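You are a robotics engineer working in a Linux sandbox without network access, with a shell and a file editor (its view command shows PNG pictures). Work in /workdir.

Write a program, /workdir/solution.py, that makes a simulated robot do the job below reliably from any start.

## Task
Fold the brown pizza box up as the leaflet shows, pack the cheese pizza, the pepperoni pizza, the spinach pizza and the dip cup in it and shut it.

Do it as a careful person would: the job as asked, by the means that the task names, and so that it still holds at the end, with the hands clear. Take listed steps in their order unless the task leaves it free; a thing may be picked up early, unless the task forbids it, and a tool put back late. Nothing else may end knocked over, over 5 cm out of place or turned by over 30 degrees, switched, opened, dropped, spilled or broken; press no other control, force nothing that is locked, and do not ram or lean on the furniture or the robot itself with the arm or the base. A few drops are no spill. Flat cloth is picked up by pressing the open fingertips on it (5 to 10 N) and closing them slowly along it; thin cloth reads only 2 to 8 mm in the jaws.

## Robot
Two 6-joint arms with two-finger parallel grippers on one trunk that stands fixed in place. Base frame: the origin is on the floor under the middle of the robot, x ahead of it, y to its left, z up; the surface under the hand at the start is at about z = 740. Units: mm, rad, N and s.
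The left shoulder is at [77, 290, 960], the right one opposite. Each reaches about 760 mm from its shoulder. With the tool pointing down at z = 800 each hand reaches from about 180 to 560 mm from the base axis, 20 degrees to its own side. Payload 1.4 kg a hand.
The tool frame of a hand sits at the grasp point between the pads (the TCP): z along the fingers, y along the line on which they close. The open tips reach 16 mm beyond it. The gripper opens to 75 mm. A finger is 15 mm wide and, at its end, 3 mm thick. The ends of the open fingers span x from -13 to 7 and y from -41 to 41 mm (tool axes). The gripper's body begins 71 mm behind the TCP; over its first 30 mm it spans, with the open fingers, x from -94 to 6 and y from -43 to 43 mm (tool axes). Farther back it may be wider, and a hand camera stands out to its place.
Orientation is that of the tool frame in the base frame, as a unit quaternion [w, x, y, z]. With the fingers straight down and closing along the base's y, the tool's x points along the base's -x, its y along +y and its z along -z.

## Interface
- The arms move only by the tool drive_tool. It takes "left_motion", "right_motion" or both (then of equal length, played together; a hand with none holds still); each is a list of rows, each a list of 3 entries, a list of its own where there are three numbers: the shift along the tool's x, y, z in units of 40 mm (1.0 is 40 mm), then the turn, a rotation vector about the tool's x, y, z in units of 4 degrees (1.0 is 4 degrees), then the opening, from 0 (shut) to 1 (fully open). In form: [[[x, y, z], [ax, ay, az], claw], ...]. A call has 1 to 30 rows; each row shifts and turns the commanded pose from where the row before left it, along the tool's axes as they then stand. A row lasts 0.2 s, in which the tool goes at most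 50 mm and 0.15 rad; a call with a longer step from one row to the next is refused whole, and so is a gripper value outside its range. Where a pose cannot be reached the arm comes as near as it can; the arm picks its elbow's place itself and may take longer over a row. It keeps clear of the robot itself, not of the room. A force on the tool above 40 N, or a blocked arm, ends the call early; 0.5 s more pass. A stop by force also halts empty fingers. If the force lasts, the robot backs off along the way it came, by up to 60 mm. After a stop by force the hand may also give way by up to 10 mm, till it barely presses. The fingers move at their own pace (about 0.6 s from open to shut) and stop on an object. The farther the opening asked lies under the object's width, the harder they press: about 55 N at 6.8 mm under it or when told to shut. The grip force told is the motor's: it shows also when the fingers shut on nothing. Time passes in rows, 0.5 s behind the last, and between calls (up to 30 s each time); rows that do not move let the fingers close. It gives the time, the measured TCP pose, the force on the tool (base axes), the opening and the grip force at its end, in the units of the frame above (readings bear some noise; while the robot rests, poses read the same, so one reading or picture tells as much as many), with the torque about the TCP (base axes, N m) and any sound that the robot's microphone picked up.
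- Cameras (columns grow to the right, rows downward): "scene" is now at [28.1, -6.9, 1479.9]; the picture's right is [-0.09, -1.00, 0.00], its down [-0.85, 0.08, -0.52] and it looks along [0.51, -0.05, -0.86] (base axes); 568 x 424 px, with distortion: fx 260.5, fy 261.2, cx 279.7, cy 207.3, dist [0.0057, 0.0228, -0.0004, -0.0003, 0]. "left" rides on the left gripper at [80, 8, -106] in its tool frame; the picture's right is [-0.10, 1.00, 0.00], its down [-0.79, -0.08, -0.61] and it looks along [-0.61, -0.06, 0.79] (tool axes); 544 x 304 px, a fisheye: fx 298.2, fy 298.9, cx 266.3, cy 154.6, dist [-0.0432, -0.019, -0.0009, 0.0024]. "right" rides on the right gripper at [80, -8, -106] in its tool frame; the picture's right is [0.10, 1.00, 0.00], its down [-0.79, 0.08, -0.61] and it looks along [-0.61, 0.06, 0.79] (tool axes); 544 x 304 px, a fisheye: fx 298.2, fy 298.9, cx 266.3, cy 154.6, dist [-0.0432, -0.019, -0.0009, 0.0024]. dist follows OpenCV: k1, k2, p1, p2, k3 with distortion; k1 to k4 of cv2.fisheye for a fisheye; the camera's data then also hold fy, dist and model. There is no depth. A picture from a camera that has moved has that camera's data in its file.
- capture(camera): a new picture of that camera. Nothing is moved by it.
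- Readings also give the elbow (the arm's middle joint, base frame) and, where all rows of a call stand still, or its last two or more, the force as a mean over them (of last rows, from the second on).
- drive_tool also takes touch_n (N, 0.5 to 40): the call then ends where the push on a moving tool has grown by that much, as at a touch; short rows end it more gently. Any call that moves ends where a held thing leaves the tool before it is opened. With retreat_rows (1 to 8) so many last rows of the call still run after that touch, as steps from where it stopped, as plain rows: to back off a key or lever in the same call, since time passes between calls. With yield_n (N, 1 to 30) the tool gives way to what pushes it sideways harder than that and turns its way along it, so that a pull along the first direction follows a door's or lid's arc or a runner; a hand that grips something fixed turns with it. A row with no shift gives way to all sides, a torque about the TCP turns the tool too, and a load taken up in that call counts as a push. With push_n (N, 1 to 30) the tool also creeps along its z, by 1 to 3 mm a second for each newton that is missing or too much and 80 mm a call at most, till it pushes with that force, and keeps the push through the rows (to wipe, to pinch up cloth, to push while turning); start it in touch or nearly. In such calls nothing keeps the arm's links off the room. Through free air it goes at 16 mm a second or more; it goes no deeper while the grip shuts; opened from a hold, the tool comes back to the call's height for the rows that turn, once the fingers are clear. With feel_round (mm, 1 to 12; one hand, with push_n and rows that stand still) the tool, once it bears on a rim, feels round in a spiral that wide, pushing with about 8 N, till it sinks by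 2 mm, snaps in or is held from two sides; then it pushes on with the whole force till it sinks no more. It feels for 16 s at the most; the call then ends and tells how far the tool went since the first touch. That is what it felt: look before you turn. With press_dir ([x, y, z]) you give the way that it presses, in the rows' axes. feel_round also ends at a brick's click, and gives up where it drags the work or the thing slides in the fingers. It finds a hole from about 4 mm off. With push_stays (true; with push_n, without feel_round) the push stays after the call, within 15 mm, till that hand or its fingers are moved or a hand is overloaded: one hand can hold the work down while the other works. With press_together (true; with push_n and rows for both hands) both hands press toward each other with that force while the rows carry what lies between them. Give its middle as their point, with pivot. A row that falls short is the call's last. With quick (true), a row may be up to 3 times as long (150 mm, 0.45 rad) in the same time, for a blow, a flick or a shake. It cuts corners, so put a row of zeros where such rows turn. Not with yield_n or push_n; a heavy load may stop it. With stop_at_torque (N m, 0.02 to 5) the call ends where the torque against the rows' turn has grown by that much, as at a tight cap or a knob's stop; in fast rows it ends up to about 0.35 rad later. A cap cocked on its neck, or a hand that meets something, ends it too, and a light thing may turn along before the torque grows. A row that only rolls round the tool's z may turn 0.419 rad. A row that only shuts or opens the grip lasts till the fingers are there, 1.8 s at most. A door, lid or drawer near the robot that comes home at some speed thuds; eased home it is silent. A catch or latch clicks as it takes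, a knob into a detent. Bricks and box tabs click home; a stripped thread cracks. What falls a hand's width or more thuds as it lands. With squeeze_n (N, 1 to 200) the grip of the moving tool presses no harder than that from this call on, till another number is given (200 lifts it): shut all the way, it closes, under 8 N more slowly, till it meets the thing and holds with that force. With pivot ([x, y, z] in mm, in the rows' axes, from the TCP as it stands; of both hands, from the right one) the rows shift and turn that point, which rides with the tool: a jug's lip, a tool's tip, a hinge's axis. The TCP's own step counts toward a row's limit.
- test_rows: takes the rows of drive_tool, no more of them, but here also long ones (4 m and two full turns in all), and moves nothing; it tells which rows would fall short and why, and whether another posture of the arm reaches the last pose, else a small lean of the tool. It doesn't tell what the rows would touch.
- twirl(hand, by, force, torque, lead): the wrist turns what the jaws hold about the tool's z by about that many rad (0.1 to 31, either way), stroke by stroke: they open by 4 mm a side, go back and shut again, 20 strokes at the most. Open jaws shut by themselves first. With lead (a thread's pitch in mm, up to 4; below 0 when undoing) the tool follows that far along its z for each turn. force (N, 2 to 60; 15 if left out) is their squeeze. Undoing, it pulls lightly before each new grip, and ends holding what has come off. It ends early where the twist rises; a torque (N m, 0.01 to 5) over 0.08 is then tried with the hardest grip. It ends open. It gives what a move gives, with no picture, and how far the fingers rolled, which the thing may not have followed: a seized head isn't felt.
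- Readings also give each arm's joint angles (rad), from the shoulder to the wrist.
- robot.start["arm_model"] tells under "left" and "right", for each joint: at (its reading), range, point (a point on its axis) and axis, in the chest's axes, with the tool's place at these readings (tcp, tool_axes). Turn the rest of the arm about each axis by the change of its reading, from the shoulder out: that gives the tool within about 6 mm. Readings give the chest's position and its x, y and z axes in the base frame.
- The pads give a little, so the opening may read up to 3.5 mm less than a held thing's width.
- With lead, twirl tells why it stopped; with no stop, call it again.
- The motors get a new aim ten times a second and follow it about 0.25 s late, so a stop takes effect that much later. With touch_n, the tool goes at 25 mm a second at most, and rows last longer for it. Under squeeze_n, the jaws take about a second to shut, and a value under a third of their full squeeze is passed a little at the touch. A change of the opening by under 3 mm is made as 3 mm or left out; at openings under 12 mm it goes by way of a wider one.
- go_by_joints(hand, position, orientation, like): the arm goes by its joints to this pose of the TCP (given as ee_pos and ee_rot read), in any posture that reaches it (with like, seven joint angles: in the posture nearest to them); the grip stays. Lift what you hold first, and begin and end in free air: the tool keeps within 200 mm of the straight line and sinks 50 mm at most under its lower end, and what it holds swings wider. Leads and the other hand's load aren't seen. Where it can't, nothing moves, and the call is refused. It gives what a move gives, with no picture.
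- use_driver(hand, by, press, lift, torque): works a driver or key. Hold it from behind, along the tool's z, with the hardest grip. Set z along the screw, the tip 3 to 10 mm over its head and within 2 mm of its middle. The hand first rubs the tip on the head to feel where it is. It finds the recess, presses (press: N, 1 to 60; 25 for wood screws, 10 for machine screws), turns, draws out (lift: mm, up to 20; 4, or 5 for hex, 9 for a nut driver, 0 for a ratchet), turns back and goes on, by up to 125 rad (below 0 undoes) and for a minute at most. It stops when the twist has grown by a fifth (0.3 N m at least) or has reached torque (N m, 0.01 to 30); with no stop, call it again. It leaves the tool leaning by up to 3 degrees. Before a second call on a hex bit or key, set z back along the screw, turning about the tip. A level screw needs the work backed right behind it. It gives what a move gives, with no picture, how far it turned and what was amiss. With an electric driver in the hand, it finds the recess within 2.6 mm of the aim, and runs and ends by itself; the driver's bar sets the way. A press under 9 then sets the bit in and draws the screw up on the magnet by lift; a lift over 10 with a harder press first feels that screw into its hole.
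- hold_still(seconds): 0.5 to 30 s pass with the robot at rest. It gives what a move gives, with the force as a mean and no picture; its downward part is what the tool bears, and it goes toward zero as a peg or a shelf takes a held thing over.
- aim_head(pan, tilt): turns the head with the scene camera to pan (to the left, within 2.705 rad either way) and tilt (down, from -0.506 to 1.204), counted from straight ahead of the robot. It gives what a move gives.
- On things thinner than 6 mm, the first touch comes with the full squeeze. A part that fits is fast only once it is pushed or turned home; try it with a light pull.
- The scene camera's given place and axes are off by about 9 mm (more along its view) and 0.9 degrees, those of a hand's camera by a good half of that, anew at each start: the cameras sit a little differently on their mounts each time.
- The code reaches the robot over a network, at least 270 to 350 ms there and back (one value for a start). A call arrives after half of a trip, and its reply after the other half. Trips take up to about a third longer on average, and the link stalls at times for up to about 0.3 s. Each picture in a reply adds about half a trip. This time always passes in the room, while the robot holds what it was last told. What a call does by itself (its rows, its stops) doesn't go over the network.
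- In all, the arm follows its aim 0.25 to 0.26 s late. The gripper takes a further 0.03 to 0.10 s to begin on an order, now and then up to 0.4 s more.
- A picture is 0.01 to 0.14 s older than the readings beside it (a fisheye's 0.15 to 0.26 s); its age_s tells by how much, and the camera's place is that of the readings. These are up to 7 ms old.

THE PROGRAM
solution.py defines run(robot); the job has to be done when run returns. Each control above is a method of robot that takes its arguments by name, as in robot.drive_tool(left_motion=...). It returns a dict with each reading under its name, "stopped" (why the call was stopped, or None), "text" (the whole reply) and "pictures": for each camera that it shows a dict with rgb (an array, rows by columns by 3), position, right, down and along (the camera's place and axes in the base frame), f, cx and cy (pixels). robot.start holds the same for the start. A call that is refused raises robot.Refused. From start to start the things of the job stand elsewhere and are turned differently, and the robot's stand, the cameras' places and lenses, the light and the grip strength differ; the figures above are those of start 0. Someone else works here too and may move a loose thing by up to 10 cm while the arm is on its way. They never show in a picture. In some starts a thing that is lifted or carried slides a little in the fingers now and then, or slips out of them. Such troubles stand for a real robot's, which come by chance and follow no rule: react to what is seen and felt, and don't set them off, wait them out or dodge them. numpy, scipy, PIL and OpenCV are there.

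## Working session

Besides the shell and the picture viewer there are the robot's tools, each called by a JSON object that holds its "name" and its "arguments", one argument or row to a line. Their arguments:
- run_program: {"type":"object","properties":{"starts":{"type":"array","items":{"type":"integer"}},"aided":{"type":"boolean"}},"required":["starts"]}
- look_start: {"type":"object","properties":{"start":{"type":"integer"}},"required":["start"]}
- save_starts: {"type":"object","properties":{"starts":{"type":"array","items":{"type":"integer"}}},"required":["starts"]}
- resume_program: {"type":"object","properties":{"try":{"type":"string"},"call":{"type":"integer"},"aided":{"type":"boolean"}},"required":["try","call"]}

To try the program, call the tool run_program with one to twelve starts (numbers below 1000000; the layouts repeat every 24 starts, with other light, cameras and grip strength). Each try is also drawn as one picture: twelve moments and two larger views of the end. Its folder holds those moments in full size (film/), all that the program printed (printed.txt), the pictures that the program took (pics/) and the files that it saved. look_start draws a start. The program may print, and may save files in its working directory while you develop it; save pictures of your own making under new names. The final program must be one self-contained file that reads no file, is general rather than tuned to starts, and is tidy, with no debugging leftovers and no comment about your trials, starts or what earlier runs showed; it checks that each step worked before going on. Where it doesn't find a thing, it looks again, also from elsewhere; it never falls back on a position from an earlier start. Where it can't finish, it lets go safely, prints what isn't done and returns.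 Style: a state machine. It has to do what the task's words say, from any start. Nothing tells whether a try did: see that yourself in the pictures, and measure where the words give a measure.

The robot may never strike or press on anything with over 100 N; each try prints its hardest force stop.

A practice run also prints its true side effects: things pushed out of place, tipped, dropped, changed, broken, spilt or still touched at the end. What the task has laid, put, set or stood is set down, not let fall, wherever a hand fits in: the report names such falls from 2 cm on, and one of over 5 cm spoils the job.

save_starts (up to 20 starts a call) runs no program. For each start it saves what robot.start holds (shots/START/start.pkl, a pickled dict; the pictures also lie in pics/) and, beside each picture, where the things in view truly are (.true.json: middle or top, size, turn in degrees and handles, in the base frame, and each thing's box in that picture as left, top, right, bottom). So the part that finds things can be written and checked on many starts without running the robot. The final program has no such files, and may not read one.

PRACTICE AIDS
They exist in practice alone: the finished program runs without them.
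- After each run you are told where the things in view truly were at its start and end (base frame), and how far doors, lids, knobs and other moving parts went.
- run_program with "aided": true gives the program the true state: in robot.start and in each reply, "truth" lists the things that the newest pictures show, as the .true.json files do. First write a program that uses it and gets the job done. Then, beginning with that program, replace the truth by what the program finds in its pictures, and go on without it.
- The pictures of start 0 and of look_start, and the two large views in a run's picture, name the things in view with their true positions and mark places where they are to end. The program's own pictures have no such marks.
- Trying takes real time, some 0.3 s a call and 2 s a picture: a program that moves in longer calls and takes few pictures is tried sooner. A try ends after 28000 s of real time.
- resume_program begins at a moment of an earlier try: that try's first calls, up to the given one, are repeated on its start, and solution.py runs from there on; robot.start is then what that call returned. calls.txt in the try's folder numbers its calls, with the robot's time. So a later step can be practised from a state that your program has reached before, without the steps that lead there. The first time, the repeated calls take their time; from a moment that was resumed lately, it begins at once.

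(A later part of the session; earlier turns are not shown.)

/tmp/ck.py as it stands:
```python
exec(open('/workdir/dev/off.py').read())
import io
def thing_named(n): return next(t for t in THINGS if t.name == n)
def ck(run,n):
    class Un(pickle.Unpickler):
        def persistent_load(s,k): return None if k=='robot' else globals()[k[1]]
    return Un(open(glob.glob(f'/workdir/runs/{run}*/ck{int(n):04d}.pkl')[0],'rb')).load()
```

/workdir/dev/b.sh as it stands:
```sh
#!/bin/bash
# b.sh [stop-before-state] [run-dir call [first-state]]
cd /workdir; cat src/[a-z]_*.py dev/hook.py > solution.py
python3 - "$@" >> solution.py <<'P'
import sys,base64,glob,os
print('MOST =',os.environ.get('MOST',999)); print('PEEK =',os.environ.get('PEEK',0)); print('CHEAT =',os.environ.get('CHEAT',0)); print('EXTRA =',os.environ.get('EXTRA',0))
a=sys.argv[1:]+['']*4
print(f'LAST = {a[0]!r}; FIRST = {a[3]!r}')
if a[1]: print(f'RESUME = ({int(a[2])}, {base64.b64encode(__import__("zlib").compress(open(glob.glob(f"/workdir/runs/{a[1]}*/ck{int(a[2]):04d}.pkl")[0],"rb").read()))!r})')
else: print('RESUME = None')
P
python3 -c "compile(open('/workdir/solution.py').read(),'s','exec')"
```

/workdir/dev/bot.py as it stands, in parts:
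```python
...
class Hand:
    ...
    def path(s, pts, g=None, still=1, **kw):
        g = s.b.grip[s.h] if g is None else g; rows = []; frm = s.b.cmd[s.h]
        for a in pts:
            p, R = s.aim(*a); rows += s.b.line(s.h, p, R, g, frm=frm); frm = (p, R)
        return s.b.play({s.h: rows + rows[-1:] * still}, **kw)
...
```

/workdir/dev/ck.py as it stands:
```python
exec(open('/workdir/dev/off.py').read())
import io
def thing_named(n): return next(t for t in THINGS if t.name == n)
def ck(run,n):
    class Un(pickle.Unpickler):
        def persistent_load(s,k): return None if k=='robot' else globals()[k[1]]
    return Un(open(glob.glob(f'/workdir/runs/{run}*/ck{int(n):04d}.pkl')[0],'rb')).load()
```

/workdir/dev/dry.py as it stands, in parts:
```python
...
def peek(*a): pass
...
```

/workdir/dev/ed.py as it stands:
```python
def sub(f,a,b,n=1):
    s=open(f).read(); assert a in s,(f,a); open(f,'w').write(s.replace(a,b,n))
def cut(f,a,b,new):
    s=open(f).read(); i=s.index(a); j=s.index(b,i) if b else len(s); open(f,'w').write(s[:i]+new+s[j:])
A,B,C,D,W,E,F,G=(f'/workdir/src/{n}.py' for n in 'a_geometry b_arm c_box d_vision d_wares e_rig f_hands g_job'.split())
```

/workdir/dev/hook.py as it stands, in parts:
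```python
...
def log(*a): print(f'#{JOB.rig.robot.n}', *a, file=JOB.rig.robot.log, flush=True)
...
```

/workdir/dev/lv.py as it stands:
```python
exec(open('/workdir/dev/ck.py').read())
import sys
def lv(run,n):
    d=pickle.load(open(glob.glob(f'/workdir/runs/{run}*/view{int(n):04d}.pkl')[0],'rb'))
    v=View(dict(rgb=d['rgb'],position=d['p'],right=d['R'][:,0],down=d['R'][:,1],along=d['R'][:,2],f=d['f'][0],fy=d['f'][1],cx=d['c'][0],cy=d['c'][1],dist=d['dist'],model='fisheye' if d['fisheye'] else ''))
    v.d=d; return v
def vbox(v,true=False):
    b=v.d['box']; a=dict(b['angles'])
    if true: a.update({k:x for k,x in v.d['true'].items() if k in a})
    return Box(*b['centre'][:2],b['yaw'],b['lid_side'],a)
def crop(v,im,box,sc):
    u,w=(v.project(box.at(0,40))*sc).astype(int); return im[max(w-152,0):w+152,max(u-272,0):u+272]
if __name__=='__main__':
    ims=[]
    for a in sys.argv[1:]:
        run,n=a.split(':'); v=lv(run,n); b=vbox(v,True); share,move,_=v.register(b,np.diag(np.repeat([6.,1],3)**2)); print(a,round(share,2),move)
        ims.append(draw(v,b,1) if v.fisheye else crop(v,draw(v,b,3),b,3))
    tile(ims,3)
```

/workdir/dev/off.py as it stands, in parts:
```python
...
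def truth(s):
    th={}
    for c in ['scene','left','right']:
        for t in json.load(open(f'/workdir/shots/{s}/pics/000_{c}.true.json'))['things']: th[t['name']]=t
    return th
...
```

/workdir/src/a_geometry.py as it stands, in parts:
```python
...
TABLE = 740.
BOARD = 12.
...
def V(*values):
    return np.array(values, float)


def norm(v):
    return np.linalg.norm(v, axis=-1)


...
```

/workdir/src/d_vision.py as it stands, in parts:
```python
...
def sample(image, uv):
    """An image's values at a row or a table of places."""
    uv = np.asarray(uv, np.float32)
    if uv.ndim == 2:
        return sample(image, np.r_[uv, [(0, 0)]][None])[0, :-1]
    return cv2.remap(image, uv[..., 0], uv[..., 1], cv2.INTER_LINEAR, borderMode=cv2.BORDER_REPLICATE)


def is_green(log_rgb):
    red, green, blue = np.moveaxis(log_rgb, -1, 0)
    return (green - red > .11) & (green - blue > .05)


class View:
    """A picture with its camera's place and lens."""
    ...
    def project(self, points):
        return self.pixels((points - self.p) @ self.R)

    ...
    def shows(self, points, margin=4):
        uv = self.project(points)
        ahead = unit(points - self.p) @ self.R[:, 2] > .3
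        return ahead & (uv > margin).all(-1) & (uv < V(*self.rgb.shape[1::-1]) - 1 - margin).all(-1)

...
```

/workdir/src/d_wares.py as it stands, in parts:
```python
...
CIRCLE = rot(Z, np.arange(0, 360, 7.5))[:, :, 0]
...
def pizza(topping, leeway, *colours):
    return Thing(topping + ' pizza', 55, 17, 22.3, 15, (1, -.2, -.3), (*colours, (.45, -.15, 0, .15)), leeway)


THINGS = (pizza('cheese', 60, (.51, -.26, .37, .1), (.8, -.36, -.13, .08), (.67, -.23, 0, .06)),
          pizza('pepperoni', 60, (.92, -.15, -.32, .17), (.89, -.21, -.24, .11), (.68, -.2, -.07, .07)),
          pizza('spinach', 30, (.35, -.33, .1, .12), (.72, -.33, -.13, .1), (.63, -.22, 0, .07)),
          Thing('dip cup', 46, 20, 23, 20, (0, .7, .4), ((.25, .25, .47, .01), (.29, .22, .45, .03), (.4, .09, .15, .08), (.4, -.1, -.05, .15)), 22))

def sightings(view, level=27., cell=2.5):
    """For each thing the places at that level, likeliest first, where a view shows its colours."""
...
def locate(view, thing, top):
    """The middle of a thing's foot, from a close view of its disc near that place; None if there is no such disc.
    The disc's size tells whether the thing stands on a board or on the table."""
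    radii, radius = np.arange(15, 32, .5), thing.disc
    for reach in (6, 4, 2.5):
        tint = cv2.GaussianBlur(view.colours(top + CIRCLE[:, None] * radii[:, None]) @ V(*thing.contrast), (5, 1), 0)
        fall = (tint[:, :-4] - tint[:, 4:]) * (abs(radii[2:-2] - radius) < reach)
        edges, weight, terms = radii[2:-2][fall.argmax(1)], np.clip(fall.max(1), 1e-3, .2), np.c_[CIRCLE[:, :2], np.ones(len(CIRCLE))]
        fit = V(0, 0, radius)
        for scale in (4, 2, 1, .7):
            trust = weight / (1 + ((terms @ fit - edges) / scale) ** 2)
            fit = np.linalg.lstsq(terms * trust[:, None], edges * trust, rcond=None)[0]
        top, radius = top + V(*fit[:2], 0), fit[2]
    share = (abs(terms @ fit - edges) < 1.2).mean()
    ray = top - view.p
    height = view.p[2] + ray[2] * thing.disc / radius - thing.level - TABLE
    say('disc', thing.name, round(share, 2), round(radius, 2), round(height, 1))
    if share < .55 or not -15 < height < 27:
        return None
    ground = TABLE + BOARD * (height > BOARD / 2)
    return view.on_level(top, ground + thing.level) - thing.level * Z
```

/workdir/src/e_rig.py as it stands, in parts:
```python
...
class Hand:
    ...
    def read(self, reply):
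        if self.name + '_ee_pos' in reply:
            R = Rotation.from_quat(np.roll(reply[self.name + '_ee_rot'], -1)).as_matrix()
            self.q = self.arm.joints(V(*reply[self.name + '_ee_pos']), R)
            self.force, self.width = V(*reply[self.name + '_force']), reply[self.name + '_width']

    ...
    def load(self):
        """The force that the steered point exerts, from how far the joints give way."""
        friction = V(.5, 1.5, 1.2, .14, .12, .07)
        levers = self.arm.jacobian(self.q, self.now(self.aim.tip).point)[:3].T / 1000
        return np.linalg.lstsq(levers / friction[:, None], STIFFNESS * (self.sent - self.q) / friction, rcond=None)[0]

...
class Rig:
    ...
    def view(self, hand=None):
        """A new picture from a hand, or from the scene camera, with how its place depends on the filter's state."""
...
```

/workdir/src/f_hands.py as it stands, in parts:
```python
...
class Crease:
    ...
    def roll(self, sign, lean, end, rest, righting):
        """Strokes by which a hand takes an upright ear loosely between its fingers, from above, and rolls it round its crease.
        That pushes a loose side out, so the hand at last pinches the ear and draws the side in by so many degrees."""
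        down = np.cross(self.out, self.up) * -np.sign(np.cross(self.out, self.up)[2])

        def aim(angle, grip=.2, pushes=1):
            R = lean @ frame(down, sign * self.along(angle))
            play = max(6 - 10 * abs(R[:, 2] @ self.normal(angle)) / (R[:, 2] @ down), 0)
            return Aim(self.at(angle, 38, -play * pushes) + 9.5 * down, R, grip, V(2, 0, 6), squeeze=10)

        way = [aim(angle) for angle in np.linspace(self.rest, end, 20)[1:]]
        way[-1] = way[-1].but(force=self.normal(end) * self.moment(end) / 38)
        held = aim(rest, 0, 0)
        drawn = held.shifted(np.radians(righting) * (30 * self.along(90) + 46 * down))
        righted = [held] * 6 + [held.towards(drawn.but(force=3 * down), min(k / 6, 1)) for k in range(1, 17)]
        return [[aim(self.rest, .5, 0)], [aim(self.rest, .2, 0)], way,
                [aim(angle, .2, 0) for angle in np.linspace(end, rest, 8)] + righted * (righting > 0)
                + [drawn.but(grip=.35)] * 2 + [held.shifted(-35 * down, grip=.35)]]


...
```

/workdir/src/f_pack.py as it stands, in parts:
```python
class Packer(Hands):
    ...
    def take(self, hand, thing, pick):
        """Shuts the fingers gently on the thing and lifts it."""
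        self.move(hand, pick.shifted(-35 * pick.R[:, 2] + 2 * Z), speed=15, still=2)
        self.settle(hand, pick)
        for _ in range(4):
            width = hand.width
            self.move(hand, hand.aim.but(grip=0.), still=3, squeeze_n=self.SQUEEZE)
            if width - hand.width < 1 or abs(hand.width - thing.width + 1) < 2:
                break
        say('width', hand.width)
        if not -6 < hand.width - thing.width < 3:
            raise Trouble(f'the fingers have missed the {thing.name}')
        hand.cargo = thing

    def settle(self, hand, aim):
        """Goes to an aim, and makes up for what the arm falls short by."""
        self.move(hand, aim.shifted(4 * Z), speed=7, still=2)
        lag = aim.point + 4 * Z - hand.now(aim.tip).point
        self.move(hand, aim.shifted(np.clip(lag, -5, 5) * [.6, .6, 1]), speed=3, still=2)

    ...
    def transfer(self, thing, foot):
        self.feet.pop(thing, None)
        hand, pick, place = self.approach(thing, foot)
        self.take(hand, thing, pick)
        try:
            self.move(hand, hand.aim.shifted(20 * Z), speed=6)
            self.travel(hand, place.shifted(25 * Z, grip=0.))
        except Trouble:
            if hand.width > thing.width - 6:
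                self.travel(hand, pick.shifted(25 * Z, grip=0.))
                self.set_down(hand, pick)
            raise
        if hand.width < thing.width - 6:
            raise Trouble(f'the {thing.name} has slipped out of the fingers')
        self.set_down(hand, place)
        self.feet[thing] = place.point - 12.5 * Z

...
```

View /tmp/m.png

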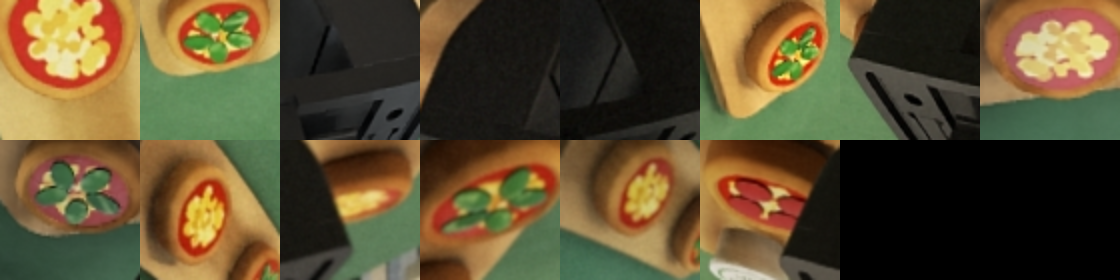

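```bash
cd /workdir; cat > /tmp/t2.py <<'P'
exec(open('/workdir/dev/lv.py').read().split("if __name__")[0])
got=[]
def say(*a): got.append(a[2:4])
cases=[]
for run in sorted(glob.glob('/workdir/runs/073_start*')):
    r=os.path.basename(run); n=int(r.split('start')[1]); T=truth(n); k=0
    for f in sorted(glob.glob(run+'/view*.pkl')):
        d=pickle.load(open(f,'rb'))
        if not d['fisheye'] or int(f[-8:-4])<45: continue
        v=lv(r+'/',int(f[-8:-4])) if 0 else View(dict(rgb=d['rgb'],position=d['p'],right=d['R'][:,0],down=d['R'][:,1],along=d['R'][:,2],f=d['f'][0],fy=d['f'][1],cx=d['c'][0],cy=d['c'][1],dist=d['dist'],model='fisheye'))
        for t in THINGS[:3]:
            if t.name not in T: continue
            p=V(*T[t.name]['centre'][:2],767)
            if v.shows(p+CIRCLE*30,2).all() and norm(p-v.p)<330 and not sample(v.hidden,v.project(p+CIRCLE*28)).any():
                s=[x for x in sightings(v)[t] if norm(x-p)<25]
                cases.append((n,f[-8:-4],t,v,s[0] if s else p,bool(s),round(norm(p-v.p))))
print(len(cases))
for n,c,t,v,p,s,dist in cases[::max(len(cases)//22,1)]:
    got.clear()
    for w in ((1,-.2,-.3),(1,.2,0),(1,.4,0)): locate(v,replace(t,contrast=w),p)
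    print(n,c,t.name[:4],s,dist,*(f'{a:.2f}/{b:.1f}' for a,b in got))
P
python3 /tmp/t2.py
```

```text
45
0 0197 pepp True 290 0.92/20.8 0.92/20.6 0.85/20.5
0 0291 pepp True 295 0.98/20.5 0.96/20.4 0.88/20.3
0 0330 pepp True 299 0.88/20.6 0.88/20.5 0.79/20.4
0 0365 pepp True 296 0.96/20.6 0.90/20.5 0.92/20.4
14 0558 spin True 247 0.62/23.4 0.85/21.1 0.94/21.1
14 0573 spin True 252 0.67/23.4 0.81/21.1 0.92/21.1
21 0171 spin False 329 0.31/28.0 0.54/28.2 0.50/25.1
21 0185 spin True 314 0.71/23.2 0.62/21.8 0.60/21.7
21 0234 spin True 179 0.71/20.5 0.73/20.1 0.67/20.0
21 0241 spin True 191 0.81/20.8 0.81/20.9 0.75/20.8
21 0247 chee True 307 0.60/21.2 0.52/21.0 0.52/21.0
21 0276 spin True 227 0.77/21.4 0.88/21.2 0.88/21.2
21 0280 spin True 276 0.71/22.0 0.56/20.8 0.65/20.6
21 0304 chee True 307 0.79/21.4 0.65/21.1 0.58/21.0
21 0308 spin True 274 0.42/27.7 0.50/22.9 0.58/22.1
21 0312 spin True 268 0.33/26.5 0.42/22.3 0.50/21.9
21 0316 spin True 278 0.42/26.5 0.46/24.1 0.54/21.7
21 0319 spin True 277 0.40/26.5 0.48/22.7 0.54/21.8
21 0340 spin True 231 0.62/22.2 0.85/21.3 0.83/21.3
21 0346 spin True 271 0.40/26.6 0.42/24.2 0.52/21.8
21 0361 spin True 305 0.79/20.9 0.71/20.9 0.69/20.9
9 0305 pepp True 271 1.00/20.7 1.00/20.5 1.00/20.4
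9 0347 pepp True 308 1.00/20.5 1.00/20.3 0.96/20.2
```

```bash
cd /workdir; cat > /tmp/e3.py <<'P'
exec(open('/workdir/dev/ed.py').read())
sub(W,"22.3, 15, (1, -.2, -.3)","20.8, 15, (1, .3, 0)")
sub(W,"The disc's size tells whether","The disc's size and the colour round it tell whether")
sub(W,"radii, radius = np.arange(15, 32, .5)","radii, radius = np.arange(13, 32, .5)")
sub(W,"    ground = TABLE + BOARD * (height > BOARD / 2)\n","""    green = is_green(np.log(sample(view.rgb, view.project(top + CIRCLE * 35 - thing.level * Z)) + 12.)).mean()
    say('disc green', green)
    ground = TABLE + BOARD * (height - BOARD / 2 > 25 * (green - .4))
""")
sub(P,"if not -6 < hand.width - thing.width < 3:","peek(hand, 'width')\n        if not -10 < hand.width - thing.width < 3:")
sub(P,"        self.settle(hand, pick)\n","        self.settle(hand, pick)\n        peek(hand, 'width')\n")
sub(P,"thing.width - 6","thing.width - 12",2)
P
sed -i "s|^A,B,C|P='/workdir/src/f_pack.py'\nA,B,C|" dev/ed.py; python3 /tmp/e3.py; sed -i 's/THINGS\[:3\]/THINGS[3:]/; s/,767)/,772)/; s/for w in .*/locate(v,t,p)/; s/got.append(a\[2:4\])/len(a)>3 and got.append(a[2:4])/' /tmp/t2.py; python3 /tmp/t2.py | head -14; PEEK=2 CHEAT=1 EXTRA=1 dev/b.sh; time python3 dev/dry.py 20 14
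```

```text
20
0 0201 dip  True 320 0.96/24.2
0 0291 dip  True 247 0.98/23.9
0 0300 dip  True 299 0.94/23.7
0 0302 dip  True 309 0.90/24.1
0 0304 dip  True 309 0.90/23.8
0 0306 dip  True 309 0.83/23.7
0 0307 dip  True 309 0.83/23.6
0 0330 dip  True 254 0.96/23.9
0 0340 dip  True 314 0.65/25.2
0 0365 dip  True 250 0.94/23.9
0 0369 dip  True 299 0.98/24.2
0 0375 dip  True 313 0.77/25.3
2 0274 dip  True 302 0.92/24.3Traceback (most recent call last):
  File "/workdir/dev/dry.py", line 85, in <module>
    for n in sys.argv[1:]: dry(int(n),os.environ.get('FIRST'))
                           ~~~^^^^^^^^^^^^^^^^^^^^^^^^^^^^^^^^
  File "/workdir/dev/dry.py", line 71, in dry
    try: new=getattr(job,state)()
             ~~~~~~~~~~~~~~~~~~^^
  File "<string>", line 203, in make_fold
  File "<string>", line 273, in plan_ear
  File "<string>", line 80, in roll
TypeError: can't multiply sequence by non-int of type 'numpy.bool'

real	0m34.433s
user	0m27.889s
sys	0m6.085s
```

```bash
cd /workdir; python3 - <<'P'
exec(open('/workdir/dev/ed.py').read())
sub(W,"46, 20, 23, 20,","46, 20, 23.9, 20,")
sub(F,"righted * (righting > 0)","(righted if righting else [])")
P
sed -i "s/^Hand.load=.*/Hand.load=lambda s: s.aim.force\nHands.bear_down=lambda *a: None/" dev/dry.py; PEEK=2 CHEAT=1 EXTRA=1 dev/b.sh; (timeout 560 python3 dev/dry.py 20 & timeout 560 python3 dev/dry.py 14; wait)
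```

```text
The box is folded, packed and shut.
14 278.0 shift[385. -84.] side2.7 side3.1 ear1.6 ear3.7 front2.7 tuck1.8 ear3.6 ear2.0 wing3.0 wing3.0 flap1.4 pack(2.8,22) pack(3.9,22) pack(3.5,22) pack(2.2,0) lid5.4 shut t=1154 cpu=63
The box is folded, packed and shut.
20 218.0 shift[385.  72.] side2.9 side3.6 ear1.6 ear4.1 front2.7 tuck1.7 ear2.9 ear2.0 wing2.8 wing4.6 flap1.4 pack(2.6,12) pack(2.8,22) pack(5.6,36) pack(0.3,12) lid5.2 shut t=1175 cpu=97
```

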